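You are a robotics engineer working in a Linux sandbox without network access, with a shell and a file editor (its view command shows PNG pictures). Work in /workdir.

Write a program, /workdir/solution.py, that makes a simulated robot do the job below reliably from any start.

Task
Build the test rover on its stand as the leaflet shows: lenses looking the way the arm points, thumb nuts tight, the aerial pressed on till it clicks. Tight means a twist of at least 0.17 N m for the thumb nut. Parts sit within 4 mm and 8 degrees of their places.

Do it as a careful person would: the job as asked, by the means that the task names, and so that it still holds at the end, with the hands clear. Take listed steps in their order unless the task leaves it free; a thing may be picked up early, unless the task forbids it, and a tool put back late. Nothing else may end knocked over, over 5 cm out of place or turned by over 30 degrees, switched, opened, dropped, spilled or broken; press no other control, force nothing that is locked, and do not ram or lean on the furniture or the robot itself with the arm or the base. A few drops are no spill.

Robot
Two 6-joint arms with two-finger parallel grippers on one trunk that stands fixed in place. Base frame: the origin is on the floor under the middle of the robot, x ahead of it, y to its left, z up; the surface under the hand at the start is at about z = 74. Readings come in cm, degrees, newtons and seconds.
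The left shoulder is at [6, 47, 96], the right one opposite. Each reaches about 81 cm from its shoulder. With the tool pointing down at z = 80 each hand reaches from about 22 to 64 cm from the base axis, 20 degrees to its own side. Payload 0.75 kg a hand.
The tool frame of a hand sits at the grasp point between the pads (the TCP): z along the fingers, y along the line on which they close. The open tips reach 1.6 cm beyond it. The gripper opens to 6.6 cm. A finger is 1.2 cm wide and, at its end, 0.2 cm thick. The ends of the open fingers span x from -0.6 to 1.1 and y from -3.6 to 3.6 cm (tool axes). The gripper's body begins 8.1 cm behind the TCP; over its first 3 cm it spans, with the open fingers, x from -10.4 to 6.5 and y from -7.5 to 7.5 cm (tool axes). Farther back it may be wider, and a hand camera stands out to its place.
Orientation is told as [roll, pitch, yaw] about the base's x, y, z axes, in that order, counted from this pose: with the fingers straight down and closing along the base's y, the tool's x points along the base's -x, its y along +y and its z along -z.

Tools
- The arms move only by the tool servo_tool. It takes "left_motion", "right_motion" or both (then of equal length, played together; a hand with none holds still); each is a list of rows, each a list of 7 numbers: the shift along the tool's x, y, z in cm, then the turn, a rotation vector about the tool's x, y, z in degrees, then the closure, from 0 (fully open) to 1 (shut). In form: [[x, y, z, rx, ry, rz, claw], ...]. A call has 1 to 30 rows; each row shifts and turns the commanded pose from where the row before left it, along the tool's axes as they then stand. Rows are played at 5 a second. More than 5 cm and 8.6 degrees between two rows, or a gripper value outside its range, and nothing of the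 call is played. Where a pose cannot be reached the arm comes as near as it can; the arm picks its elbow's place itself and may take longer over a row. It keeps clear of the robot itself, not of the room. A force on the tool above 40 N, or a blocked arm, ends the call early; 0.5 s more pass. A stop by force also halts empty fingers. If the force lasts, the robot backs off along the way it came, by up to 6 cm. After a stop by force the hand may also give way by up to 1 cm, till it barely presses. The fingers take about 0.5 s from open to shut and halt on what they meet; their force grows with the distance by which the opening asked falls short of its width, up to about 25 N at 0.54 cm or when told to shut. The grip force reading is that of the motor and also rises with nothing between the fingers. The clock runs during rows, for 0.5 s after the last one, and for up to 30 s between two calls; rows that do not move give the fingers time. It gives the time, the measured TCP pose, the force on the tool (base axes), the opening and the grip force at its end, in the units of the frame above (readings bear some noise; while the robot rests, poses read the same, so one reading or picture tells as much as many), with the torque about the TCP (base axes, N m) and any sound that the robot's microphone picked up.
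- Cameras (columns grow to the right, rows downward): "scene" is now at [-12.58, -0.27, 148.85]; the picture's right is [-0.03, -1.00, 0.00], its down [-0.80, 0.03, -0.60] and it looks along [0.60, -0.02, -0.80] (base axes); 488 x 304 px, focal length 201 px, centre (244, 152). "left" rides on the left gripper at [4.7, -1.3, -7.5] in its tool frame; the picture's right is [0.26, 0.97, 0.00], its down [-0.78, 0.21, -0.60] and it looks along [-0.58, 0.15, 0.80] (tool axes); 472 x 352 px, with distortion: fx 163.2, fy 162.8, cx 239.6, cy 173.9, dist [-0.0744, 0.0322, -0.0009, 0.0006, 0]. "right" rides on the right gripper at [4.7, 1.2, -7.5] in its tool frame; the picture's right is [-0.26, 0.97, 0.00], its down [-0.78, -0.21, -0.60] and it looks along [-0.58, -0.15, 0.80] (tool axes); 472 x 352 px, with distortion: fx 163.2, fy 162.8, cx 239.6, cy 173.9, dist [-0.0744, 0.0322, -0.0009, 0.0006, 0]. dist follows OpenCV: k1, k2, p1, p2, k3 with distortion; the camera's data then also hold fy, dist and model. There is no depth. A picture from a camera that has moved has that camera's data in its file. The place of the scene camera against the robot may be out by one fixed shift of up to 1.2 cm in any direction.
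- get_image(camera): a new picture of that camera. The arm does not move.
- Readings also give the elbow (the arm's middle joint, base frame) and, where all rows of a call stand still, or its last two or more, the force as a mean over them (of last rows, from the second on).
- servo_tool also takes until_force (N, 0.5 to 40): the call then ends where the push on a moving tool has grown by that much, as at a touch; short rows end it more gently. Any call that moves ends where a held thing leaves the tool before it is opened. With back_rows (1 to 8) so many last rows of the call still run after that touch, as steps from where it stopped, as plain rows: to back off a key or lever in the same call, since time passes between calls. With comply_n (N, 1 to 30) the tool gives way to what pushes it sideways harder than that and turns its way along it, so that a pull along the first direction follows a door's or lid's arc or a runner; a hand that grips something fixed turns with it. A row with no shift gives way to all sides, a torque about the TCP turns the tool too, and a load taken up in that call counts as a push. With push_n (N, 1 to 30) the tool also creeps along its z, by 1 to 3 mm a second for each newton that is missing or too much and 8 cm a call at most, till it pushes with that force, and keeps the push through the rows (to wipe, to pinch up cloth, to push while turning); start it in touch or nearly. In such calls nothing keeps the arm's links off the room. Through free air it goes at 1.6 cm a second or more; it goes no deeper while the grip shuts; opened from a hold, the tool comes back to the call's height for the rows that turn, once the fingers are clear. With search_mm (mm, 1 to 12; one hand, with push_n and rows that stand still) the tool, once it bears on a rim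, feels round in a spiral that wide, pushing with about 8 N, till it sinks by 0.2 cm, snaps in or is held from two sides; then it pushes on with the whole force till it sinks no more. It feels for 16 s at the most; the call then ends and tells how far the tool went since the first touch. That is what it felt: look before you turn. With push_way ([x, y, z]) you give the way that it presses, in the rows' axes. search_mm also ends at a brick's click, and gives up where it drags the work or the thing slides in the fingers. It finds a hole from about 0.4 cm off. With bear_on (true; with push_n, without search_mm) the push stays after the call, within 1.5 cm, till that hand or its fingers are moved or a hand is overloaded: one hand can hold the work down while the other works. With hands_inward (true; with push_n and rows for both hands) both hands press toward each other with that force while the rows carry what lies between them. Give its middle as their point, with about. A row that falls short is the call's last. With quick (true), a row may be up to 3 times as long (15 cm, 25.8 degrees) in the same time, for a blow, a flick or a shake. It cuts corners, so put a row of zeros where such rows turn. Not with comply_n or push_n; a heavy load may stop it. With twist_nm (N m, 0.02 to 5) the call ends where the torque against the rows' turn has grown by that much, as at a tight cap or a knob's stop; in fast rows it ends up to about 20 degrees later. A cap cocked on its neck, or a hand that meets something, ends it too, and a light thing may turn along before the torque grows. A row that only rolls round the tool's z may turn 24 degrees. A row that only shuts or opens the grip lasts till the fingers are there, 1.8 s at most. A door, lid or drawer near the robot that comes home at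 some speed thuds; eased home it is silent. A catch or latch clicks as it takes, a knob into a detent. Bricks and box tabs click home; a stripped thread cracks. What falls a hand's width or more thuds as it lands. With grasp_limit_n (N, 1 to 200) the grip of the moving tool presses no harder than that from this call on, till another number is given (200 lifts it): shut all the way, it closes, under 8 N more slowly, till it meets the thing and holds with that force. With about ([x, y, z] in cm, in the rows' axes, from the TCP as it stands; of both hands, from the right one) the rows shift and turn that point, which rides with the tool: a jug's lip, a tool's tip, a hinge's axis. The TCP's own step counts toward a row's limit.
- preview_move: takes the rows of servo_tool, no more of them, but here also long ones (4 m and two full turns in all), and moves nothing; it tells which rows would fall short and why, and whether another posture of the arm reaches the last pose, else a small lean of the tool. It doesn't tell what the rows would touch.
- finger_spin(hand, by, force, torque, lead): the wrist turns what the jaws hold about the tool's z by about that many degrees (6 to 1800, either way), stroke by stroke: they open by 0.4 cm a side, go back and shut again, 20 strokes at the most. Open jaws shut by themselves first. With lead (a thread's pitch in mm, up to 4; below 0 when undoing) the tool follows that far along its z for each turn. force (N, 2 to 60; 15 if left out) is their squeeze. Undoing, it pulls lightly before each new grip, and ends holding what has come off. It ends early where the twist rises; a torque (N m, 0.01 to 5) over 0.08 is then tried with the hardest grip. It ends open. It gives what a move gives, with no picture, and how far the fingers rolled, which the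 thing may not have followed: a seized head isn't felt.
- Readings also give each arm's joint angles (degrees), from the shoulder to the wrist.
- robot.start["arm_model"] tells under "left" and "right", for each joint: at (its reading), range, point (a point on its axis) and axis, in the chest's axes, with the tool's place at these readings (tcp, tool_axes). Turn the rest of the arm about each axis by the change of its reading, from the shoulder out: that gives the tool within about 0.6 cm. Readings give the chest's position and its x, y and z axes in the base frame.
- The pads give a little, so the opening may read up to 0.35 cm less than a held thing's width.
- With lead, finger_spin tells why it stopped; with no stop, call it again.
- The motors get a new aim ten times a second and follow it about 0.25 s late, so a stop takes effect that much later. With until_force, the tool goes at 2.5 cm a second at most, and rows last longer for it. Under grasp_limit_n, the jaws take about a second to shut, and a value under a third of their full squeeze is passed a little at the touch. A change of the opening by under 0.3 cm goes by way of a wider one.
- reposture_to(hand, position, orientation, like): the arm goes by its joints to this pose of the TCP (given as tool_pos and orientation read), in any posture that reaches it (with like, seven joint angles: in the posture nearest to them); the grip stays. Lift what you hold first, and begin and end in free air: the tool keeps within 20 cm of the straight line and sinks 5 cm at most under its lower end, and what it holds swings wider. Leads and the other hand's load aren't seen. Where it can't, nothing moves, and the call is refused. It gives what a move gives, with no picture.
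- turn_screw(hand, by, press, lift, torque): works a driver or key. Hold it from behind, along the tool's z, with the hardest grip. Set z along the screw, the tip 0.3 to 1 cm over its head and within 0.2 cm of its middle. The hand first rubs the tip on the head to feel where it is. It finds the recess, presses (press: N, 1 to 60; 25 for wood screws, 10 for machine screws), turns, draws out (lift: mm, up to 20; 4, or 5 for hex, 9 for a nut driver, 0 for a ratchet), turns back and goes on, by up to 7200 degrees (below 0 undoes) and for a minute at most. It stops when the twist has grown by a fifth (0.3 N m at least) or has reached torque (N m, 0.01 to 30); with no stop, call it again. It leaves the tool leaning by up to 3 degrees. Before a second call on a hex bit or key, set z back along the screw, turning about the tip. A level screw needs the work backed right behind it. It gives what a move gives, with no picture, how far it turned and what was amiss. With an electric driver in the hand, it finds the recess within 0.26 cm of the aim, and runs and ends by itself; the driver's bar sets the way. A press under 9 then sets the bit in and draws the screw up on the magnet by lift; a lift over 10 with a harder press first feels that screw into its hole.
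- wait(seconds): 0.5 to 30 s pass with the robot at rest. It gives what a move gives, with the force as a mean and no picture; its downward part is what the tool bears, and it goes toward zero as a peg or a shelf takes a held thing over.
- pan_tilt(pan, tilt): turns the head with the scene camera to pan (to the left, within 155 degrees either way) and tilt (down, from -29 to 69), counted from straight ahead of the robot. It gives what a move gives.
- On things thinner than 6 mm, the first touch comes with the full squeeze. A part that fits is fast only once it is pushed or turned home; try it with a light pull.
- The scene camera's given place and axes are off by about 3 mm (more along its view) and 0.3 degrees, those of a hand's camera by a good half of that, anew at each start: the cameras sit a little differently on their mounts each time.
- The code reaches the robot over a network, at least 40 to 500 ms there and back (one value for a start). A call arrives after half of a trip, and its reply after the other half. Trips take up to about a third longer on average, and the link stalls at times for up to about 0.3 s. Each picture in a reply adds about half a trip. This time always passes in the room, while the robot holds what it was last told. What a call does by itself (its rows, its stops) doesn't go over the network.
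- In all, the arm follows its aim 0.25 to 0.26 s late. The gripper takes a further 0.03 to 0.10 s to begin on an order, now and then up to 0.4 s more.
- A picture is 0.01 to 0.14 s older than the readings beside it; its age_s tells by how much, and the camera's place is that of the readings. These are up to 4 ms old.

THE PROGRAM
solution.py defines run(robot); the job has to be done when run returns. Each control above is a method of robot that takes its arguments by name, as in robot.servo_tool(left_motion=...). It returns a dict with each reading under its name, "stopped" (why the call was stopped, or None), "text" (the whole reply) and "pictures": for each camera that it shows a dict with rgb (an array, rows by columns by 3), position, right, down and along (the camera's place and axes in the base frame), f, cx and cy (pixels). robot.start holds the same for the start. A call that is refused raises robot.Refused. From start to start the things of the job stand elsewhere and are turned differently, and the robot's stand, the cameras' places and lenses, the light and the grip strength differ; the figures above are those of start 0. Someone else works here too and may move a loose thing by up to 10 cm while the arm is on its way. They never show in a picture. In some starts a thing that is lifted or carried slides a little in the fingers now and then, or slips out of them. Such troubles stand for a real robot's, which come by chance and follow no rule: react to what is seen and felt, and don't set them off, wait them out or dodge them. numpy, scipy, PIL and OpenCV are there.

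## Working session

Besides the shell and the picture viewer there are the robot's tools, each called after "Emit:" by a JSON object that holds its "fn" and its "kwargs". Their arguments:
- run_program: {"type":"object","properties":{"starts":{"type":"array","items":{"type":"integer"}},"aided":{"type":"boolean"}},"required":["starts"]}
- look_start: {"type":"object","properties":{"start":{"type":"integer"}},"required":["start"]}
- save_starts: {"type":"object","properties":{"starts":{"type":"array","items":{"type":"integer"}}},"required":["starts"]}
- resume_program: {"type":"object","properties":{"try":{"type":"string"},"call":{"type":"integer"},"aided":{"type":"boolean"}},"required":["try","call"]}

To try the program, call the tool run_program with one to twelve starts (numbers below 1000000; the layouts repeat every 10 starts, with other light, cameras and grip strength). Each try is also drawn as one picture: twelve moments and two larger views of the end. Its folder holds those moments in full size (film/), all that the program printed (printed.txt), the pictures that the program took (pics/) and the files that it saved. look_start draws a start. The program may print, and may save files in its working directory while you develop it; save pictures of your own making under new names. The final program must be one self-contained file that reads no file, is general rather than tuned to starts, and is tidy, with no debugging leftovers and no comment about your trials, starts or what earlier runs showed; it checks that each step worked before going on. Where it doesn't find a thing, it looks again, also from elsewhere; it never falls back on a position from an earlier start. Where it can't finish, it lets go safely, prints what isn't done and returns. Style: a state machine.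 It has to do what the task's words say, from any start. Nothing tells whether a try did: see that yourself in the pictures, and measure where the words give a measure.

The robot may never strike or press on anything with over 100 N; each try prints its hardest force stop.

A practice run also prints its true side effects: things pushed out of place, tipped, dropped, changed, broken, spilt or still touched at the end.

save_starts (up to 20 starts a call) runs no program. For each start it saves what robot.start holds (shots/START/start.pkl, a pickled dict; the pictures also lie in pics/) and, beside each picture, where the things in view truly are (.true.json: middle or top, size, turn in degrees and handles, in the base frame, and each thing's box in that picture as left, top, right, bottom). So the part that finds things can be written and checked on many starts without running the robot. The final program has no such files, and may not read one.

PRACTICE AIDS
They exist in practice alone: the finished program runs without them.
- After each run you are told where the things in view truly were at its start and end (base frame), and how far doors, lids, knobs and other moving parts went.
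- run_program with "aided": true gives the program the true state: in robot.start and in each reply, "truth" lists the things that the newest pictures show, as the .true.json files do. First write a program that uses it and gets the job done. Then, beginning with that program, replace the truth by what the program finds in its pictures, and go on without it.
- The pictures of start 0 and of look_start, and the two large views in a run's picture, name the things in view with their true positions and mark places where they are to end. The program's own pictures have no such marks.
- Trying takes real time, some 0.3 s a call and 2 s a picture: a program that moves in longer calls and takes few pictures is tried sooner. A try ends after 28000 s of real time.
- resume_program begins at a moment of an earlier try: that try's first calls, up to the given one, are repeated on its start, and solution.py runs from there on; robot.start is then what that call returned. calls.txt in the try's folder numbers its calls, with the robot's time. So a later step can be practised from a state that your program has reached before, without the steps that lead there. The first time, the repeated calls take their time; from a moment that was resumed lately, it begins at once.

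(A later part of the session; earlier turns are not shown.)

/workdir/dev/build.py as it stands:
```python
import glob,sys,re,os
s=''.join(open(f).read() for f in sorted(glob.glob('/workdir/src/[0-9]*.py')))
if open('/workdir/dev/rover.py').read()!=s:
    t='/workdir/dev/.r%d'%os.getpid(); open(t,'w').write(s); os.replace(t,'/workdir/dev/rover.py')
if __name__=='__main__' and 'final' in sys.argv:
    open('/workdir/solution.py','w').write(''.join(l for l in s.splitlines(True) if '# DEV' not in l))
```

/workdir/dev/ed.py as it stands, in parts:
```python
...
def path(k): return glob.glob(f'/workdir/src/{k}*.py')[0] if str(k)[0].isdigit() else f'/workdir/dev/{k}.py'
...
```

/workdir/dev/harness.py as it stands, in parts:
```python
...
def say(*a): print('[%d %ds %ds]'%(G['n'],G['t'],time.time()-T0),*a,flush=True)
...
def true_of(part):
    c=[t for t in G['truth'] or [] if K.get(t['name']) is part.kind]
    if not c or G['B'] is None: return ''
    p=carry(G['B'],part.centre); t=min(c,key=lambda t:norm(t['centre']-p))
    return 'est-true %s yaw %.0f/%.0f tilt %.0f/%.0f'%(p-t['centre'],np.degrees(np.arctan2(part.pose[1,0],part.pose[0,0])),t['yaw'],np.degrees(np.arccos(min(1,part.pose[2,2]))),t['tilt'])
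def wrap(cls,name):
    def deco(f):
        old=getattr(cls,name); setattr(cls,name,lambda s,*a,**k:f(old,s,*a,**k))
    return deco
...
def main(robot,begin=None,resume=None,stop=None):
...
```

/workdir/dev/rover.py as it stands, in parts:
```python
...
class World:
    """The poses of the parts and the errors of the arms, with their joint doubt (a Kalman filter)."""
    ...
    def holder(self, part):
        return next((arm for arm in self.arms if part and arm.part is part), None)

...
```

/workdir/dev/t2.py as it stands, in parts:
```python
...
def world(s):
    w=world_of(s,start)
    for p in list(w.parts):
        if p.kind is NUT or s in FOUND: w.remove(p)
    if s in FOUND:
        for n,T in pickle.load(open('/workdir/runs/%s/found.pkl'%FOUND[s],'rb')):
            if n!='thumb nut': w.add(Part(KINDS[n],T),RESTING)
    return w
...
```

```bash
cd /workdir/dev; cat >> harness.py <<'EOF'
def no_tighten():
    def f(old,s): s.part.fast=True; s.part.kind.proud_dev=1; say('(tighten skipped)'); return s.choose
    wrap(Builder,'tighten')(f)
def go_on(n=5):
    old=World.open_steps
    def f(s):
        b=G.get('builder'); held=b and b.world and b.world.holder(b.part)
        return list(filter(None,([j for j in st if not b or b.troubles[j]<n or (held and j==b.job)] for st in old(s))))
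    World.open_steps=f; rover.MOST_TROUBLES=n
EOF
./py build.py; cat > /workdir/solution.py <<'EOF'
import sys; sys.path.insert(0,'/workdir/dev')
from harness import *
def run(robot):
    no_tighten(); go_on(4); G['most']=22
    main(robot)
EOF
```

```text
(no output)
```

Emit:
{"fn": "run_program", "kwargs": {"starts": [101,102,103,107], "aided": true}}

```text
start 101: the program ran to its end; ended at 3878 s after 2024 calls; force stops 0; side effects: none; picture: runs/028_start101/film.png
truly, at the start (base frame, cm): rover chassis middle [42.0, 35.0, 78.1], turned -90.0 degrees; wheel leg middle [56.8, 43.7, 80.4], turned -90.0 degrees; wheel leg middle [56.8, 35.7, 80.4], turned -90.0 degrees; wheel leg middle [58.4, 19.6, 79.8], turned -154.0 degrees; wheel leg middle [63.2, 43.7, 80.4], turned 90.0 degrees; wheel leg middle [63.2, 35.7, 80.4], turned 90.0 degrees; wheel leg middle [63.2, 27.7, 80.4], turned 90.0 degrees; rover battery middle [34.1, -34.8, 76.5], turned 20.0 degrees; rover computer middle [38.5, -25.3, 76.5], turned -90.0 degrees; rover deck middle [60.5, -30.3, 76.3], turned -90.0 degrees; solar wing middle [47.3, -20.8, 76.7], turned -90.0 degrees; solar wing middle [47.3, -35.3, 76.7], turned -90.0 degrees; camera mast middle [39.0, 19.7, 80.8], turned -90.0 degrees; camera head middle [45.6, 17.0, 76.7], turned -88.0 degrees; dish aerial middle [43.7, -1.5, 77.3], turned -88.0 degrees; coring arm middle [32.4, 15.9, 75.0], turned 61.0 degrees
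truly, at the end (base frame, cm): rover chassis middle [55.6, 2.4, 82.6], turned -90.0 degrees; wheel leg middle [47.7, -4.8, 80.5], turned -90.0 degrees; wheel leg middle [47.7, 3.0, 80.5], turned -90.0 degrees; wheel leg middle [64.9, 21.4, 77.4], turned 8.0 degrees; wheel leg middle [47.7, 10.8, 80.5], turned -90.0 degrees; wheel leg middle [63.4, 10.9, 80.5], turned 90.0 degrees; rover deck middle [55.5, 3.2, 85.3], turned -89.0 degrees; solar wing middle [47.1, 3.0, 85.8], turned -89.0 degrees; solar wing middle [64.0, 3.2, 85.8], turned 91.0 degrees; camera mast middle [39.0, 19.7, 80.8], turned -87.0 degrees; camera head middle [52.6, -2.1, 87.9], turned -90.0 degrees; dish aerial middle [58.5, 7.7, 86.7], turned 151.0 degrees; coring arm middle [55.6, -10.6, 83.2], turned 0.0 degrees; thumb nut middle [55.5, 11.7, 85.9], turned -175.0 degrees; whip aerial middle [52.1, 7.6, 88.4], turned 32.0 degrees

start 102: the program ran to its end; ended at 2106 s after 1198 calls; force stops 0; side effects: none; picture: runs/028_start102/film.png
truly, at the start (base frame, cm): rover chassis middle [40.4, 28.7, 78.1], turned -132.0 degrees; wheel leg middle [57.8, 41.3, 78.8], turned -177.0 degrees; wheel leg middle [47.7, 11.2, 79.8], turned 93.0 degrees; wheel leg middle [63.0, 9.2, 79.8], turned 167.0 degrees; wheel leg middle [63.2, 33.7, 80.4], turned 90.0 degrees; wheel leg middle [63.2, 25.7, 80.4], turned 90.0 degrees; wheel leg middle [63.2, 17.7, 80.4], turned 90.0 degrees; rover battery middle [36.6, -49.5, 76.5], turned -150.0 degrees; rover computer middle [44.0, -20.1, 76.5], turned -179.0 degrees; rover deck middle [60.5, -40.3, 76.3], turned -90.0 degrees; solar wing middle [47.3, -30.8, 76.7], turned -90.0 degrees; solar wing middle [47.3, -45.3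, 76.7], turned -90.0 degrees; camera mast middle [39.0, 9.7, 80.8], turned -90.0 degrees; camera head middle [45.1, -7.4, 76.7], turned 87.0 degrees; dish aerial middle [34.8, -7.0, 77.3], turned 42.0 degrees; coring arm middle [35.7, -26.6, 75.9], turned -31.0 degrees
truly, at the end (base frame, cm): rover chassis middle [40.4, 28.7, 78.1], turned -132.0 degrees; wheel leg middle [55.9, 1.9, 81.7], turned -82.0 degrees; wheel leg middle [47.5, -14.1, 79.8], turned -90.0 degrees; wheel leg middle [54.7, 11.1, 77.4], turned -11.0 degrees; wheel leg middle [63.4, 2.0, 79.8], turned 87.0 degrees; wheel leg middle [63.5, -7.4, 79.8], turned 92.0 degrees; wheel leg middle [63.2, 17.7, 80.4], turned 90.0 degrees; rover battery middle [36.6, -49.5, 76.5], turned -150.0 degrees; rover computer middle [37.8, -40.2, 76.5], turned -180.0 degrees; rover deck middle [60.5, -40.3, 76.3], turned -90.0 degrees; solar wing middle [47.3, -30.8, 76.7], turned -90.0 degrees; solar wing middle [47.3, -45.3, 76.7], turned -90.0 degrees; camera mast middle [36.3, -12.4, 80.8], turned -42.0 degrees; camera head middle [38.2, -34.2, 76.7], turned -90.0 degrees; dish aerial middle [34.8, -7.0, 77.3], turned 42.0 degrees; coring arm middle [35.7, -26.6, 75.9], turned -30.0 degrees

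start 103: the program ran to its end; ended at 1799 s after 1055 calls; force stops 0; side effects: none; picture: runs/028_start103/film.png
truly, at the start (base frame, cm): rover chassis middle [37.0, 30.0, 78.1], turned -90.0 degrees; wheel leg middle [49.7, 41.4, 79.8], turned 169.0 degrees; wheel leg middle [51.8, 30.7, 80.4], turned -90.0 degrees; wheel leg middle [48.0, 14.5, 77.4], turned -100.0 degrees; wheel leg middle [58.2, 38.7, 80.4], turned 90.0 degrees; wheel leg middle [58.2, 30.7, 80.4], turned 90.0 degrees; wheel leg middle [58.2, 22.7, 80.4], turned 90.0 degrees; rover battery middle [31.3, -43.4, 76.5], turned 147.0 degrees; rover computer middle [39.8, -12.0, 76.5], turned -129.0 degrees; rover deck middle [55.5, -35.3, 76.3], turned -90.0 degrees; solar wing middle [42.3, -25.8, 76.7], turned -90.0 degrees; solar wing middle [42.3, -40.3, 76.7], turned -90.0 degrees; camera mast middle [34.0, 14.7, 80.8], turned -90.0 degrees; camera head middle [38.5, 1.8, 76.7], turned 54.0 degrees; dish aerial middle [39.3, 14.6, 77.3], turned -13.0 degrees; coring arm middle [30.1, -13.3, 75.9], turned -46.0 degrees
truly, at the end (base frame, cm): rover chassis middle [50.4, -2.4, 82.6], turned -91.0 degrees; wheel leg middle [51.4, 41.1, 79.7], turned 167.0 degrees; wheel leg middle [42.4, -9.4, 80.5], turned -91.0 degrees; wheel leg middle [42.5, -1.6, 80.5], turned -91.0 degrees; wheel leg middle [42.6, 6.1, 80.5], turned -91.0 degrees; wheel leg middle [58.4, 5.9, 80.5], turned 89.0 degrees; rover deck middle [50.4, -1.9, 85.3], turned -91.0 degrees; solar wing middle [42.0, -1.8, 85.8], turned -91.0 degrees; solar wing middle [58.9, -1.9, 85.8], turned 89.0 degrees; camera mast middle [47.4, -6.5, 90.2], turned 0.0 degrees; camera head middle [47.4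, -6.1, 96.5], turned 90.0 degrees; dish aerial middle [53.5, 2.6, 86.7], turned 57.0 degrees; coring arm middle [30.1, -13.3, 75.9], turned -48.0 degrees; thumb nut middle [50.3, -10.4, 85.9], turned 177.0 degrees; thumb nut middle [50.5, 6.8, 85.9], turned -64.0 degrees; whip aerial middle [47.1, 2.7, 88.4], turned 148.0 degrees

start 107: the program ran to its end; ended at 1893 s after 1016 calls; force stops 1, the hardest at 40 N; side effects: rover computer is still touched; picture: runs/028_start107/film.png
truly, at the start (base frame, cm): rover chassis middle [39.5, 19.6, 78.1], turned -129.0 degrees; wheel leg middle [56.8, 23.7, 80.4], turned -90.0 degrees; wheel leg middle [56.8, 15.7, 80.4], turned -90.0 degrees; wheel leg middle [47.6, -0.3, 79.8], turned 13.0 degrees; wheel leg middle [63.2, 23.7, 80.4], turned 90.0 degrees; wheel leg middle [63.2, 15.7, 80.4], turned 90.0 degrees; wheel leg middle [63.2, 7.7, 80.4], turned 90.0 degrees; rover battery middle [34.0, -64.1, 76.2], turned 79.0 degrees; rover computer middle [37.4, -41.1, 76.5], turned -13.0 degrees; rover deck middle [60.5, -50.3, 76.3], turned -90.0 degrees; solar wing middle [47.3, -40.8, 76.7], turned -90.0 degrees; solar wing middle [45.3, -59.5, 76.1], turned 68.0 degrees; camera mast middle [39.0, -0.3, 80.8], turned -90.0 degrees; camera head middle [35.8, -7.6, 76.7], turned 64.0 degrees; dish aerial middle [33.3, -17.3, 76.3], turned 40.0 degrees; coring arm middle [42.6, -20.7, 75.9], turned 95.0 degrees
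truly, at the end (base frame, cm): rover chassis middle [55.7, -17.4, 82.6], turned -90.0 degrees; wheel leg middle [47.8, -16.8, 80.5], turned -90.0 degrees; wheel leg middle [47.8, -9.0, 80.5], turned -90.0 degrees; wheel leg middle [63.6, -24.5, 80.5], turned 90.0 degrees; wheel leg middle [47.9, -24.5, 80.5], turned -90.0 degrees; wheel leg middle [63.5, -16.7, 80.5], turned 90.0 degrees; wheel leg middle [42.5, 9.1, 77.4], turned -165.0 degrees; rover battery middle [55.7, -12.7, 81.4], turned 90.0 degrees; rover computer middle [40.1, 19.6, 78.7], turned -135.0 degrees; rover deck middle [60.6, -50.3, 76.3], turned -90.0 degrees; solar wing middle [47.4, -40.8, 76.7], turned -90.0 degrees; solar wing middle [45.4, -59.6, 76.1], turned 68.0 degrees; camera mast middle [39.1, -0.3, 80.8], turned -90.0 degrees; camera head middle [35.8, -7.6, 76.7], turned 64.0 degrees; dish aerial middle [33.3, -17.3, 76.3], turned 40.0 degrees; coring arm middle [40.4, -50.3, 75.9], turned -15.0 degrees
```

```bash
cd /workdir/dev; ./sm 028s101 0 99999 "^[0-9]+ (PICK|HAND_OVER|SET_DOWN|RAKE)" 3
```

```text
30 PICK dish aside (-.44, -.48)
38 SET_DOWN dish aside (-.44, -.48)
62 PICK mast rake (-.44, -.48)
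71 RAKE mast rake (-.44, -.48)
84 SET_DOWN mast aside (-.44, -.48)
115 PICK chassis (-.44, -.48)
137 SEATED? chassis [-0. -.1 .6 -.01 0. .04]
144 TROUBLE no way to bring it there in ['plan']
144 PICK wheel leg (0, 5.53)
170 SEATED? wheel leg [-0. 2.2 -.4 .07 -.06 .05]
177 TROUBLE no way to bring it there in ['plan']
177 PICK wheel leg (7.8, -5.53)
202 in_hand True [-1.8 -35.1 9. 1.05 .03 -.22] [.47 .36 .23 .34 .26]
203 TROUBLE it has turned in the fingers in ['fit', 'lower', 'watch']
205 SET_DOWN wheel leg (7.8, -5.53)
217 in_hand True [1.3 -23.7 -5.9 .8 .1 -.01] [.88 .53 .26 .21 .25]
218 TROUBLE it has turned in the fingers in ['set_down', 'lower', 'watch']
220 SET_DOWN wheel leg (7.8, -5.53)
235 PICK wheel leg (7.8, -5.53)
243 SET_DOWN wheel leg (7.8, -5.53)
257 in_hand True [-1. -28.3 1.1 .77 -0. -.12] [.57 .64 .28 .35 .4]
258 TROUBLE it has turned in the fingers in ['set_down', 'lower', 'watch']
260 in_hand True [-.4 7.7 -.9 -.25 .04 -.23] [.64 .67 .3 .36 .33]
261 SET_DOWN wheel leg (7.8, -5.53)
275 PICK wheel leg (7.8, -5.53)
285 SET_DOWN wheel leg (7.8, -5.53)
305 PICK wheel leg (7.8, -5.53)
343 SEATED? wheel leg [.2 -1.4 -.5 .02 -.06 -.07]
343 PICK wheel leg (-7.8, 5.53)
351 SET_DOWN wheel leg (-7.8, 5.53)
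367 PICK wheel leg (-7.8, 5.53)
375 SET_DOWN wheel leg (-7.8, 5.53)
392 PICK wheel leg (-7.8, 5.53)
400 SET_DOWN wheel leg (-7.8, 5.53)
419 PICK wheel leg (-7.8, 5.53)
427 SET_DOWN wheel leg (-7.8, 5.53)
444 PICK wheel leg (-7.8, 5.53)
452 SET_DOWN wheel leg (-7.8, 5.53)
468 PICK wheel leg (-7.8, 5.53)
476 SET_DOWN wheel leg (-7.8, 5.53)
494 PICK wheel leg (-7.8, 5.53)
502 SET_DOWN wheel leg (-7.8, 5.53)
518 PICK wheel leg (-7.8, 5.53)
526 SET_DOWN wheel leg (-7.8, 5.53)
544 PICK wheel leg (-7.8, 5.53)
552 SET_DOWN wheel leg (-7.8, 5.53)
568 PICK wheel leg (-7.8, 5.53)
576 SET_DOWN wheel leg (-7.8, 5.53)
593 PICK wheel leg (-7.8, 5.53)
601 SET_DOWN wheel leg (-7.8, 5.53)
618 PICK wheel leg (-7.8, 5.53)
626 SET_DOWN wheel leg (-7.8, 5.53)
644 PICK wheel leg (-7.8, 5.53)
652 SET_DOWN wheel leg (-7.8, 5.53)
670 PICK wheel leg (-7.8, 5.53)
678 SET_DOWN wheel leg (-7.8, 5.53)
695 PICK wheel leg (-7.8, 5.53)
703 SET_DOWN wheel leg (-7.8, 5.53)
722 PICK wheel leg (-7.8, 5.53)
730 SET_DOWN wheel leg (-7.8, 5.53)
746 PICK wheel leg (-7.8, 5.53)
754 SET_DOWN wheel leg (-7.8, 5.53)
771 PICK wheel leg (-7.8, 5.53)
779 SET_DOWN wheel leg (-7.8, 5.53)
796 PICK wheel leg (-7.8, 5.53)
804 SET_DOWN wheel leg (-7.8, 5.53)
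822 PICK wheel leg (-7.8, 5.53)
830 SET_DOWN wheel leg (-7.8, 5.53)
848 PICK wheel leg (-7.8, 5.53)
856 SET_DOWN wheel leg (-7.8, 5.53)
872 PICK wheel leg (-7.8, 5.53)
880 SET_DOWN wheel leg (-7.8, 5.53)
898 PICK wheel leg (-7.8, 5.53)
906 SET_DOWN wheel leg (-7.8, 5.53)
923 PICK wheel leg (-7.8, 5.53)
931 SET_DOWN wheel leg (-7.8, 5.53)
948 PICK wheel leg (-7.8, 5.53)
956 SET_DOWN wheel leg (-7.8, 5.53)
973 in_hand True [-2.6 19.5 7.4 -0. .05 -.3] [.9 .55 .14 .36 .24]
974 TROUBLE it has turned in the fingers in ['set_down', 'lower', 'watch']
976 SET_DOWN wheel leg (-7.8, 5.53)
995 PICK wheel leg (-7.8, 5.53)
1003 SET_DOWN wheel leg (-7.8, 5.53)
1005 in_hand True [-1.3 -13.4 .7 .31 .02 -.15] [.78 .8 .32 .54 .22]
1006 TROUBLE it has turned in the fingers in ['set_down', 'lower', 'watch']
1007 TROUBLE stopped in row 6 (left hand): the held thing left the tool; the commanded pose is now the measured one in ['recover', 'withdraw', 'trace'
1015 PICK wheel leg (-7.8, -5.53)
1042 SEATED? wheel leg [1.8 -1.7 .5 -.06 -.04 .2]
1042 PICK wheel leg (0, -5.53)
1067 SEATED? wheel leg [.4 -1.6 .1 0. -.05 -0.]
1074 TROUBLE no way to bring it there in ['plan']
1080 TROUBLE no way to bring it there in ['plan']
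1084 PICK wheel leg (-7.8, 5.53)
1093 SET_DOWN wheel leg (-7.8, 5.53)
1112 PICK wheel leg (-7.8, 5.53)
1120 SET_DOWN wheel leg (-7.8, 5.53)
1138 PICK wheel leg (-7.8, 5.53)
1146 SET_DOWN wheel leg (-7.8, 5.53)
1163 PICK wheel leg (-7.8, 5.53)
1171 SET_DOWN wheel leg (-7.8, 5.53)
1188 PICK wheel leg (-7.8, 5.53)
1196 SET_DOWN wheel leg (-7.8, 5.53)
1215 PICK wheel leg (-7.8, 5.53)
1223 SET_DOWN wheel leg (-7.8, 5.53)
1241 PICK wheel leg (-7.8, 5.53)
1249 SET_DOWN wheel leg (-7.8, 5.53)
1267 PICK wheel leg (-7.8, 5.53)
1275 SET_DOWN wheel leg (-7.8, 5.53)
1289 PICK wheel leg (-7.8, 5.53)
1313 SEATED? wheel leg [.2 1.1 -.1 -.09 -.06 .04]
1318 PICK battery (-4, 0)
1326 HAND_OVER battery (-4, 0)
1353 SEATED? battery [.2 -.1 .3 .03 -.08 -.02]
1359 PICK computer (3.8, 0)
1386 TROUBLE something is in the way in ['fit', 'lower', 'settle']
1388 SET_DOWN computer (3.8, 0)
1401 PICK computer (3.8, 0)
1426 SEATED? computer [1.5 -1.5 -.7 .07 .1 .05]
1437 PICK coring arm (10.53, 0)
1446 HAND_OVER coring arm (10.53, 0)
1481 SEATED? coring arm [3.4 -.9 -0. .03 -.07 .29]
1486 PICK deck (0, 0)
1495 HAND_OVER deck (0, 0)
1509 HAND_OVER deck (0, 0)
1553 SEATED? deck [0. .3 .1 .12 -.05 .02]
1558 PICK thumb nut (-8.6, 0)
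1581 SEATED? thumb nut [-.4 .3 -0. .06 -.04 .51]
1581 SEARCH None (8.6, 0)
1609 TROUBLE no way to bring it there in ['plan']
1613 TROUBLE no way to bring it there in ['plan']
1613 PICK solar wing (0, 5.38)
1622 HAND_OVER solar wing (0, 5.38)
1635 HAND_OVER solar wing (0, 5.38)
1648 HAND_OVER solar wing (0, 5.38)
1682 SEATED? solar wing [-.4 3.2 -1. .16 -.03 .02]
1682 PICK solar wing (0, -5.38)
1708 SEATED? solar wing [.4 -2.2 0. -.07 .05 .01]
1708 PICK red aerial (-4.5, -3.4)
1734 TEXT ['heard: snap']
1741 SEATED? red aerial [.4 .6 -0. -.06 .06 .2]
1746 PICK dish (-4.5, 3.02)
1773 SEATED? dish [-.1 -.6 0. -0. .03 -.02]
1777 PICK mast (5, -3)
1786 in_hand True [.3 .7 1.1 .03 -.07 -.13] [.24 .43 .39 .39 .44]
1820 TROUBLE it does not go in in ['fit', 'lower']
1854 TROUBLE it does not go in in ['fit', 'lower']
1884 in_hand True [.7 .3 -1.5 -.07 -.04 .06] [.31 .39 .43 .43 .53]
1891 TROUBLE it does not go in in ['fit', 'lower']
1927 TROUBLE it does not go in in ['fit', 'lower']
1928 SET_DOWN mast aside (5, -3)
1949 PICK camera head (0, 0)
1985 TROUBLE it does not sit in ['check', 'verify']
1993 TROUBLE no way to bring it there in ['plan']
2001 TROUBLE the part is not where it was in ['inspect']
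2001 SEARCH None (0, 0)
2024 END cpu 312
```

```bash
cd /workdir/dev; for s in 102 103 107; do echo == $s; ./sm 028s$s 0 99999 "^[0-9]+ (PICK|HAND_OVER|SET_DOWN|RAKE)" 3 | sed -E 's/wheel //; s/ \(.*\)$//' | cut -c1-120| paste -sd'|' ; done
```

```text
== 102
32 PICK computer aside|42 SET_DOWN computer aside|59 PICK camera head aside|67 SET_DOWN camera head aside|94 PICK mast rake|103 RAKE mast rake|119 RAKE mast rake|130 RAKE mast rake|141 RAKE mast rake|152 SET_DOWN mast aside|192 TROUBLE it does not go in in ['set_down', 'lower']|193 SET_DOWN mast aside|244 TROUBLE it does not go in in ['set_down', 'lower']|245 SET_DOWN mast aside|287 TROUBLE it does not go in in ['set_down', 'lower']|288 SET_DOWN mast aside|331 TROUBLE it does not go in in ['set_down', 'lower']|332 SET_DOWN mast aside|376 PICK leg|414 TROUBLE it does not sit in ['check', 'verify']|418 PICK leg|456 TROUBLE it does not sit in ['check', 'verify']|460 PICK leg|496 TROUBLE it does not sit in ['check', 'verify']|500 PICK leg|537 TROUBLE it does not sit in ['check', 'verify']|537 PICK leg|547 HAND_OVER leg|561 HAND_OVER leg|574 HAND_OVER leg|617 TROUBLE it does not sit in ['check', 'verify']|621 PICK leg|659 TROUBLE it does not sit in ['check', 'verify']|663 PICK leg|698 TROUBLE it does not sit in ['check', 'verify']|702 PICK leg|739 TROUBLE it does not sit in ['check', 'verify']|739 PICK leg|778 TROUBLE it does not sit in ['check', 'verify']|782 PICK leg|817 TROUBLE it does not sit in ['check', 'verify']|821 PICK leg|857 TROUBLE it does not sit in ['check', 'verify']|861 PICK leg|899 TROUBLE it does not sit in ['check', 'verify']|915 PICK leg|926 HAND_OVER leg|969 TROUBLE it does not sit in ['check', 'verify']|973 PICK leg|1013 TROUBLE it does not sit in ['check', 'verify']|1017 PICK leg|1051 TROUBLE it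 does not sit in ['check', 'verify']|1055 PICK leg|1095 TROUBLE it does not sit in ['check', 'verify']|1100 PICK leg|1111 TEXT ['right hand out of reach, approached as far as the arm can: row 4 (row 4: joint 2 at its end (1 is at the sho|1111 TROUBLE the arm fell short in ['fit', 'lower', 'travel', 'trace', 'send']|1112 HAND_OVER leg|1126 HAND_OVER leg|1140 in_hand True [-.8 18.5 3. .02 .12 -.39] [.75 .32 .17 .34 .32]|1141 TROUBLE it has turned in the fingers in ['fit', 'lower', 'watch']|1143 HAND_OVER leg|1156 HAND_OVER leg|1198 TROUBLE it does not sit in ['check', 'verify']|1198 END cpu 299|    if G['tr']>G.get('most',99): raise SystemError|                                 ^^^^^^^^^^^^^^^^^|SystemError
== 103
32 PICK computer aside|43 SET_DOWN computer aside|60 PICK camera head aside|69 SET_DOWN camera head aside|92 PICK thumb nut aside|102 SET_DOWN thumb nut aside|120 PICK chassis|147 SEATED? chassis [-.1 .3 -.8 -0. -.04 -.03]|154 PICK leg|163 HAND_OVER leg|179 in_hand True [-1.5 -5.6 3.9 .21 .11 -.23] [.53 .6 .32 .4 .29]|190 TROUBLE something is in the way in ['fit', 'lower', 'settle']|192 in_hand True [2.5 -10.2 5.7 .3 .07 .3] [.48 .47 .4 .45 .27]|193 TROUBLE it has turned in the fingers in ['recover', 'watch']|195 in_hand True [-1.1 -9.4 -3.5 .24 -.07 .14] [.63 .39 .37 .63 .36]|196 SET_DOWN leg|213 in_hand True [.4 14.5 3. -.29 .02 .19] [.6 .53 .34 .37 .29]|214 TROUBLE it has turned in the fingers in ['set_down', 'lower', 'watch']|216 SET_DOWN leg|232 in_hand True [5.8 40.9 3.9 -.44 .09 -.21] [.57 .53 .29 .3 .27]|233 TROUBLE it has turned in the fingers in ['set_down', 'lower', 'watch']|235 SET_DOWN leg aside|248 PICK leg|276 in_hand True [-1.2 -24.2 -.3 .49 .02 -.01] [.8 .7 .19 .35 .26]|277 TROUBLE it has turned in the fingers in ['fit', 'lower', 'watch']|279 SET_DOWN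 leg|298 PICK leg|326 SEATED? leg [1.8 -1.4 -.5 .02 .09 -.14]|331 PICK leg|353 TROUBLE something is in the way in ['fit', 'lower', 'settle']|374 SEATED? leg [-.2 -1.5 -.2 .02 .02 .2]|374 PICK leg|398 SEATED? leg [.2 1.8 .3 .01 -.01 .06]|398 PICK leg|428 SEATED? leg [2. -1.7 -.4 .01 -.01 .05]|435 PICK leg|447 in_hand True [-3.5 1. -2.3 -.06 -.05 -.27] [.59 .5 .23 .43 .41]|465 SEATED? leg [-.8 1.4 -.5 .01 .05 -0.]|470 PICK battery|494 SEATED? battery [-.2 -.1 .1 .02 .02 .02]|507 PICK computer|545 SEATED? computer [.9 -1. -.2 .03 .1 .09]|552 TROUBLE no way to bring it there in ['plan']|558 TROUBLE no way to bring it there in ['plan']|564 TROUBLE no way to bring it there in ['plan']|570 TROUBLE no way to bring it there in ['plan']|574 PICK deck|592 TROUBLE something is in the way in ['fit', 'lower', 'settle']|620 SEATED? deck [-.3 -0. .2 .06 .1 .03]|627 PICK thumb nut|653 SEATED? thumb nut [-.2 -.2 0. .07 -.22 .51]|660 PICK thumb nut|685 SEATED? thumb nut [.4 -.1 -0. .01 -.01 .53]|685 PICK solar wing|696 TROUBLE stopped in row 5 (right hand): the held thing left the tool; the commanded pose is now the measured one in [|706 PICK solar wing|735 SEATED? solar wing [.4 -3.6 -.3 -.06 .03 .06]|739 PICK solar wing|768 SEATED? solar wing [.3 3.5 .1 .06 .01 .06]|773 PICK dish|797 SEATED? dish [-.2 -.3 0. .05 -.02 .01]|797 PICK red aerial|819 TROUBLE something is in the way in ['fit', 'lower', 'settle']|846 TEXT ['heard: snap']|854 SEATED? red aerial [1.2 .4 -0. -.01 .09 .14]|854 PICK mast|904 TROUBLE it does not go in in ['fit', 'lower']|940 TROUBLE it does not go in in ['fit', 'lower']|978 TROUBLE it does not go in in ['fit', 'lower']|1024 SEATED? mast [-.4 -.8 .7 .09 .21 0.]|1029 PICK camera head|1054 SEATED? camera head [.5 .3 -.1 .08 .08 .02]|1055 END cpu 245
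== 107
33 PICK coring arm aside|42 SET_DOWN coring arm aside|60 PICK chassis|88 SEATED? chassis [.2 .2 0. .08 -.05 0.]|95 PICK leg|105 HAND_OVER leg|118 HAND_OVER leg|130 SET_DOWN leg|150 PICK leg|187 TROUBLE something is in the way in ['fit', 'lower', 'settle']|219 SEATED? leg [-.2 1.7 -.2 -.01 .04 .17]|219 PICK leg|229 HAND_OVER leg|278 TROUBLE it does not go in in ['fit', 'lower']|306 SEATED? leg [-1.1 -1.8 -.2 -.02 .06 .06]|313 PICK leg|322 HAND_OVER leg|335 SET_DOWN leg|354 PICK leg|381 in_hand True [1.1 5.5 1.2 .14 -.2 -.19] [.49 .77 .38 .41 .53]|386 SEATED? leg [.5 2.1 .2 .03 .04 0.]|386 PICK leg|396 HAND_OVER leg|411 HAND_OVER leg|425 HAND_OVER leg|446 TROUBLE stopped in row 1 (left hand): the force on the tool passed its limit at 40 N (the readings are from after th|482 in_hand True [-1.3 3.9 -2.2 .31 -.07 -.51] [.64 .75 .17 .43 .33]|492 TROUBLE it does not go in in ['fit', 'lower']|509 in_hand True [-1.5 9.8 -.2 .06 -.08 .11] [.62 .55 .29 .5 .31]|529 in_hand True [-4. 21.2 .6 -.68 -.2 -.9] [.49 .36 .38 .5 .43]|530 TROUBLE it has turned in the fingers in ['fit', 'lower', 'watch']|532 HAND_OVER leg|547 HAND_OVER leg|549 in_hand True [-.8 1.1 .2 .57 0. -.34] [.79 .83 .35 .45 .38]|552 TROUBLE the part is not where it was in ['hand_over', 'take']|553 SET_DOWN leg aside|573 PICK leg|603 SEATED? leg [-.9 -2.2 .1 0. .07 -.23]|603 PICK leg|629 SEATED? leg [1.8 -2.1 -.1 .1 -.05 -.14]|634 PICK battery|657 SEATED? battery [.6 -.7 .3 .06 .1 .01]|662 PICK computer|712 in_hand True [1.4 175.4 -1.7 .44 -.01 2.87] [.69 .61 .82 .83 .68]|713 TROUBLE it has turned in the fingers in ['fit', 'lower', 'watch']|715 HAND_OVER computer|729 SET_DOWN computer|760 TROUBLE it does not go in in ['set_down', 'lower']|761 SET_DOWN computer|792 TROUBLE it does not go in in ['set_down', 'lower']|793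 SET_DOWN computer|824 TROUBLE it does not go in in ['set_down', 'lower']|825 SET_DOWN computer aside|856 TROUBLE it does not go in in ['set_down', 'lower']|857 SET_DOWN computer aside|888 TROUBLE it does not go in in ['set_down', 'lower']|889 SET_DOWN computer aside|920 TROUBLE it does not go in in ['set_down', 'lower']|921 SET_DOWN computer aside|952 TROUBLE it does not go in in ['set_down', 'lower']|953 SET_DOWN computer aside|984 TROUBLE it does not go in in ['set_down', 'lower']|985 SET_DOWN computer aside|1016 TROUBLE it does not go in in ['set_down', 'lower']|1016 END cpu 183|Not done: 1 x red aerial|Not done: 1 x dish|Not done: 1 x camera head
```

```bash
cd /workdir/dev; ./lg 028s101 144 260 175 | grep -v travel | sed -E 's/est-true/e/; s/ cam / c/' | cut -c1-150
```

```text
144 look 51 left .84 c.1 .06
144 admit wheel leg [8.9 17.8 2.3] .82 e [.18 .02 -.11] yaw 9/9 tilt 107/109
144 PLAN wheel leg (7.8, 5.53)
144 route inf (0.3s) []
144 TROUBLE no way to bring it there in ['plan']
144 RECOVER wheel leg (7.8, 5.53)
144 CHOOSE wheel leg (7.8, 5.53)
144 PLAN wheel leg (0, 5.53)
144 route 9.9 (0.1s) [('left', 2.15, 'SEAT', 'tilt 53')]
144 PICK wheel leg (0, 5.53)
147 look 52 left .84 c.4 .16 .84/88 moved [.3 .2 .5 -.03 -.01 -.03] e [-.06 .01 -.11] yaw 90/90 tilt 0/0
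148 slide l err [-.2 -0. -.2 -.1 -.2 -.09] F[-6 0 2] M[.05 -.02 -.12] 
149 look 53 left .83 c.2 .06 .82/82 moved [.1 -.1 .3 -.03 -.01 .01] e [-.08 .01 -.11] yaw 90/90 tilt 0/0
150 slide l err [-.3 -.2 -.1 .09 .01 .2] F[-6 0 2] M[.03 -.03 -.14] 
150 settle l err [-.3 -.2 -.1 .09 .01 .2] F[-6 0 2] M[.03 -.03 -.14] 
152 slide l err [.2 .3 .2 .05 .12 -.19] F[0 0 -4] M[.03 -.09 .06] 
153 look 54 left .82 c.2 .10 .83/100 moved [-.2 .3 1.1 -0. -.02 .02] e [.02 -.01 -.04] yaw 92/91 tilt 1/1
153 PLAN wheel leg (0, 5.53)
153 route 3.8 (0.0s) [('left', 2.09, 'SEAT', 'tilt 53')]
153 FIT wheel leg (0, 5.53)
155 look 55 left .90 c.1 .13 .87/97 moved [.1 .4 .1 .04 .05 .02] e [.12 -.03 -.02] yaw 90/89 tilt 1/1
156 slide l err [0. .1 -.3 -.04 -.01 -.01] F[2 -1 1] M[.11 .04 .01] seat[0. .1 -.3 -.04 0. 3.5]
157 look 56 left .90 c.1 .03 .87/87 moved [-0. .2 .1 -.02 -.03 -.01] e [.05 .02 -.04] yaw 90/89 tilt 1/1
159 look 57 right .77 c.3 .10 .60/143 moved [-.1 -.2 -.2 -.06 -.02 -.05] e [-.03 .01 -0.] yaw 90/89 tilt 1/1
159 in_hand False [0. 0. 0. 0. 0. 0.] [.35 .33 .25 .31 .47]
161 slide l err [.1 -.2 .4 .26 .28 .08] F[-7 7 1] M[.12 .12 .02] seat[.1 -.2 .4 .26 .25 2.52]
162 settle l err [-.1 -.2 .2 .04 .06 -.02] F[1 0 2] M[.11 .11 0.] seat[-.1 -.2 .2 .03 .07 2.43]
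163 slide l err [.1 .1 -.3 -.03 -.03 -.07] F[-7 6 2] M[.07 .12 .02] seat[.1 .1 -.3 -.03 -.01 1.33]
164 slide l err [0. .3 -.3 -.02 -.05 .26] F[-4 4 4] M[.14 .17 -.02] seat[0. .3 -.3 -.03 -.03 .08]
165 press 2 F[-2 3 6] M[-.09 .04 -.02] seat[-0. -.1 -.4 .04 -.04 -.03]
166 look 58 left .91 c.0 .02 .92/28 moved [.5 1.8 -.2 -.13 .06 .08] e [.05 .06 -.04] yaw 90/90 tilt 2/2
166 CHECK wheel leg (0, 5.53)
169 slide l err [.3 .2 0. .1 -.01 -.16] F[8 -6 -2] M[.09 .08 .04] seat[.4 1.8 -.7 .04 .06 .08]
170 look 59 left .91 c.1 .06 .99/52 moved [-.5 .3 .3 -.04 -.05 -.01] e [0. .01 -.04] yaw 90/90 tilt 2/2
170 SEATED? wheel leg [-0. 2.2 -.4 .07 -.06 .05]
170 CHOOSE wheel leg (0, 5.53)
170 INSPECT wheel leg (7.8, 5.53)
173 look 60 left .77 c.2 .07
175 look 61 left .84 c.1 .06
177 look 62 left .87 c.0 .04
177 admit wheel leg [8.8 17.9 2.3] .82 e [.12 .06 -.07] yaw 9/9 tilt 107/109
177 PLAN wheel leg (7.8, 5.53)
177 route inf (0.2s) []
177 TROUBLE no way to bring it there in ['plan']
177 RECOVER wheel leg (7.8, 5.53)
177 CHOOSE wheel leg (7.8, 5.53)
177 PLAN wheel leg (7.8, -5.53)
177 route 2.2 (0.1s) [('left', 2.15, 'SEAT', 'tilt 30')]
177 PICK wheel leg (7.8, -5.53)
180 look 63 left .85 c.1 .09 .87/107 moved [-.2 .1 -0. .02 -.06 -.01] e [.06 -.01 -.09] yaw -90/-90 tilt 0/0
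181 slide l err [-0. -.1 .2 -.06 -.01 -.06] F[-4 0 2] M[-.02 .08 .01] 
182 look 64 left .87 c.1 .02 .88/123 moved [.1 .2 -0. -.02 -0. -.02] e [.04 -.01 -.11] yaw -90/-90 tilt 1/0
183 slide l err [-0. -0. .2 -.02 -.04 -.1] F[-5 0 2] M[-.02 .12 .01] 
183 settle l err [-0. -0. .2 -.02 -.04 -.1] F[-5 0 2] M[-.02 .12 .01] 
185 slide l err [-0. .2 -.5 -.21 -.11 -.16] F[0 0 -4] M[.01 -.1 -.06] 
186 look 65 left .87 c.1 .04 .93/70 moved [-.1 -.2 2.9 .02 .11 -0.] e [.01 -.07 -.07] yaw -88/-88 tilt 1/1
186 PLAN wheel leg (7.8, -5.53)
186 route .6 (0.1s) [('left', 2.11, 'SEAT', 'tilt 30')]
186 FIT wheel leg (7.8, -5.53)
189 look 66 left .91 c.1 .02 .95/39 moved [-.4 -3.1 -.1 .24 -.05 -.01] e [.04 .08 -.12] yaw -89/-89 tilt 3/4
190 slide l err [-0. -0. -0. -.26 -.08 -.08] F[-6 7 -1] M[-.03 -.02 .07] seat[-0. -0. -0. -.26 -.08 3.42]
191 look 67 left .91 c.2 .06 .96/49 moved [-.2 0. .4 .02 .01 -.08] e [.02 .06 -.13] yaw -89/-89 tilt 0/1
193 look 68 right .82 c.4 .08 .66/102 moved [-0. .2 .2 -.01 -.02 .03] e [.02 .16 -.1] yaw -89/-89 tilt 1/1
193 in_hand False [0. 0. 0. 0. 0. 0.] [.63 .63 .27 .35 .22]
195 slide l err [.6 .2 -.3 -.12 .07 -.13] F[0 0 1] M[.05 .07 .08] seat[.6 .2 -.3 -.12 .04 2.3]
197 settle l err [.1 -.2 -.4 .01 -.04 .22] F[0 -1 1] M[.11 .06 -.03] seat[.1 -.2 -.4 -.01 -.05 2.67]
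198 slide l err [-.5 -.1 -.1 -.02 -.15 .53] F[-2 3 4] M[.04 0. .07] seat[-.5 -.1 -.1 -.02 -.16 1.94]
199 wiggle (0.3,) F[1 -2 4] M[.15 -.1 -.01] seat[-.5 -.2 .1 -.1 -.22 1.67]
200 slide l err [-.5 -.1 -.5 -.62 -.64 .52] F[-4 1 6] M[.15 -.04 .03] seat[-.5 -.1 -.5 -.63 -.69 .33]
201 press 2 F[0 -1 6] M[.08 -.14 .02] seat[-.4 -.1 -.7 -.7 -.63 .05]
202 look 69 left .88 c.1 .05 .35/54 moved [-.8 1.2 .3 -.02 -.05 -.04] e [-.84 -.28 -1.92] yaw -90/-89 tilt 2/6
202 in_hand True [-1.8 -35.1 9. 1.05 .03 -.22] [.47 .36 .23 .34 .26]
203 look 70 left .91 c.1 .01 .89/84 moved [.6 .8 1.1 -.23 .23 .55] e [.05 -0. -.1] yaw -85/-85 tilt 34/34
203 TROUBLE it has turned in the fingers in ['fit', 'lower', 'watch']
203 RECOVER wheel leg (7.8, -5.53)
205 look 71 left .88 c.0 .03 .90/86 moved [-.2 -.1 -.1 -0. -.02 .13] e [.06 .04 -.01] yaw -85/-85 tilt 34/34
205 PLAN wheel leg (7.8, -5.53)
205 route 8.0 (0.4s) [('left', 2.11, 'REST', 'tilt 7'), ('left', 2.15, 'SEAT', 'tilt 30')]
205 SET_DOWN wheel leg (7.8, -5.53)
208 look 72 left .79 c.2 .12 .63/95 moved [.7 1.6 -.9 -.1 -.09 -.23] e [.1 .07 -.03] yaw -91/-98 tilt 1/0
208 in_hand False [0. 0. 0. 0. 0. 0.] [.39 .64 .45 .35 .44]
209 slide l err [.4 .1 .3 .03 .16 -.04] F[1 0 1] M[.06 .07 -.08] 
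210 look 73 left .82 c.2 .04 .70/91 moved [.6 0. -3.4 -.01 -.05 -.05] e [.06 .03 -.01] yaw -93/-97 tilt 1/1
210 in_hand False [0. 0. 0. 0. 0. 0.] [.87 .54 .52 .39 .38]
211 slide l err [-.1 -.3 -.1 .04 .01 .18] F[1 0 1] M[.05 .05 -.12] 
211 settle l err [-.1 -.3 -.1 .07 -0. .2] F[1 0 1] M[.05 .05 -.12] 
212 slide l err [-0. -.4 -0. -.02 .04 .4] F[-1 0 6] M[-.02 -.03 -.01] 
213 wiggle (0.3,) F[-4 1 4] M[.02 .01 -.02] 
214 slide l err [.1 -.4 .5 -.1 .28 1.03] F[-5 1 13] M[.08 .18 .11] 
215 press 2 F[-10 3 16] M[0. -.25 .02] 
216 wiggle (0.4,) F[-10 3 14] M[-.08 -.2 -.08] 
217 look 74 left .67 c.1 .05 .40/85 moved [1.6 -.8 2.2 .02 .18 .02] e [-.23 .76 .3] yaw -87/-88 tilt 2/1
217 in_hand True [1.3 -23.7 -5.9 .8 .1 -.01] [.88 .53 .26 .21 .25]
218 look 75 left .85 c.0 .01 .92/94 moved [-.4 -0. -0. .02 -.16 .13] e [-.05 .05 -.23] yaw -95/-96 tilt 23/25
218 TROUBLE it has turned in the fingers in ['set_down', 'lower', 'watch']
218 RECOVER wheel leg (7.8, -5.53)
220 look 76 left .85 c.1 .03 .91/113 moved [1.2 3. .8 -.16 .09 -.16] e [-.04 -.05 -.16] yaw -93/-94 tilt 20/20
220 PLAN wheel leg (7.8, -5.53)
220 route 14.4 (0.5s) [('left', 2.09, 'REST', 'tilt 26'), ('left', 2.15, 'REST', 'tilt 8'), ('left', 2.15, 'SEAT', 'tilt 30')]
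220 SET_DOWN wheel leg (7.8, -5.53)
223 look 77 left .76 c.2 .14 .46/122 moved [-2.9 -4.3 -.5 .22 -.3 -.03] e [-.23 .12 -.02] yaw 90/91 tilt 5/8
223 in_hand False [0. 0. 0. 0. 0. 0.] [.72 .42 .4 .36 .24]
224 slide l err [-0. .2 -.5 -.09 -.12 .03] F[-11 0 -1] M[.02 -.07 -.08] 
225 look 78 left .81 c.2 .04 .81/107 moved [-1.9 -3.1 2. .23 -.16 -.08] e [.01 .03 -.15] yaw 91/91 tilt 3/3
226 slide l err [-0. -.2 .2 .08 -.06 .06] F[-10 1 -1] M[-.03 -.06 0.] 
227 settle l err [0. -.1 .2 .02 -.07 .09] F[1 -1 2] M[.01 .12 .09] 
228 slide l err [.1 .1 -.3 .02 -.07 .1] F[2 0 1] M[.01 .12 .04] 
229 slide l err [.1 0. -.2 .02 -.04 .11] F[1 0 4] M[.07 .14 .06] 
230 press 2 F[-3 0 9] M[.04 -.1 .11] 
231 look 79 left .74 c.2 .07 .79/93 moved [.3 .1 -.2 -.04 .05 .07] e [.01 .02 -.13] yaw 90/89 tilt 0/1
234 slide l err [-.1 .3 -.2 -.02 .15 -.08] F[2 0 -4] M[-.02 -.1 -.04] 
235 look 80 left .81 c.1 .03 .84/104 moved [-.9 0. -.3 -.02 -.12 -.1] e [-.01 -.1 -.23] yaw 89/89 tilt 1/1
235 PLAN wheel leg (7.8, -5.53)
235 route 7.7 (0.5s) [('left', 2.15, 'REST', 'tilt 7'), ('left', 2.15, 'SEAT', 'tilt 31')]
235 PICK wheel leg (7.8, -5.53)
237 look 81 left .79 c.3 .12 .91/118 moved [.6 .2 -.3 -.03 .1 .03] e [-.03 .01 -.21] yaw 89/89 tilt 0/1
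238 slide l err [.3 -.1 -0. -.08 .17 .06] F[2 0 2] M[-.06 .1 -.04] 
239 look 82 left .84 c.1 .04 .92/126 moved [.4 -.3 -.3 -.02 -0. .05] e [.04 0. -.15] yaw 89/89 tilt 0/0
240 slide l err [-0. .2 .1 .06 .03 -.03] F[0 0 2] M[.04 .08 .03] 
240 settle l err [-0. .2 .1 .06 .03 -.03] F[0 0 2] M[.04 .08 .03] 
242 slide l err [-.1 .5 -0. .05 -.09 -.46] F[-1 0 -4] M[.03 -.09 .05] 
243 look 83 left .80 c.1 .06 .87/102 moved [.2 -.5 -.2 -.03 -.05 .09] e [0. -.06 -.01] yaw 88/88 tilt 0/1
243 PLAN wheel leg (7.8, -5.53)
243 route 6.8 (0.4s) [('left', 2.11, 'REST', 'tilt 7'), ('left', 2.15, 'SEAT', 'tilt 31')]
243 SET_DOWN wheel leg (7.8, -5.53)
246 look 84 left .86 c.1 .01 .91/105 moved [.1 .2 -.1 -.01 -0. -0.] e [.02 -.02 .01] yaw -90/-90 tilt 1/1
247 slide l err [-.4 -.1 .1 0. -.11 .07] F[1 0 2] M[.07 .01 .01] 
248 look 85 left .84 c.0 .02 .89/108 moved [.1 .2 0. .01 -.01 -.02] e [.03 .01 -.03] yaw -89/-89 tilt 1/1
250 look 86 right .85 c.3 .11 .76/95 moved [.1 -.2 .2 .02 -.05 -.06] e [-.02 .05 -.09] yaw -89/-89 tilt 1/1
252 slide l err [0. -.1 .3 -.01 .04 .19] F[0 0 0] M[.01 .07 .08] 
252 settle l err [0. -.1 .3 -0. .06 .2] F[0 0 0] M[.01 .07 .08] 
253 slide l err [-.4 .1 -.1 -.02 -.16 .45] F[-2 0 5] M[.12 -.06 .12] 
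254 wiggle (0.3,) F[0 0 2] M[-.01 0. -.07] 
255 slide l err [-.4 -.1 -.3 -.19 -.33 .4] F[-6 3 6] M[-.1 -.16 -.11] 
256 press 2 F[0 -2 7] M[.06 -.01 -.13] 
257 look 87 left .78 c.1 .09 .47/111 moved [-1.4 -1.9 -.3 .06 -.02 .23] e [-1.06 -.13 -1.07] yaw -90/-89 tilt 3/31
257 in_hand True [-1. -28.3 1.1 .77 -0. -.12] [.57 .64 .28 .35 .4]
258 look 88 left .85 c.0 .01 .83/135 moved [-0. -.7 .2 .15 .04 .09] e [.03 .03 .02] yaw -89/-89 tilt 31/32
258 TROUBLE it has turned in the fingers in ['set_down', 'lower', 'watch']
258 RECOVER wheel leg (7.8, -5.53)
260 look 89 left .81 c.1 .02 .62/161 moved [-.3 2.4 .6 -.14 .02 -.1] e [.3 .1 .36] yaw -89/-89 tilt 28/21
260 in_hand True [-.4 7.7 -.9 -.25 .04 -.23] [.64 .67 .3 .36 .33]
```

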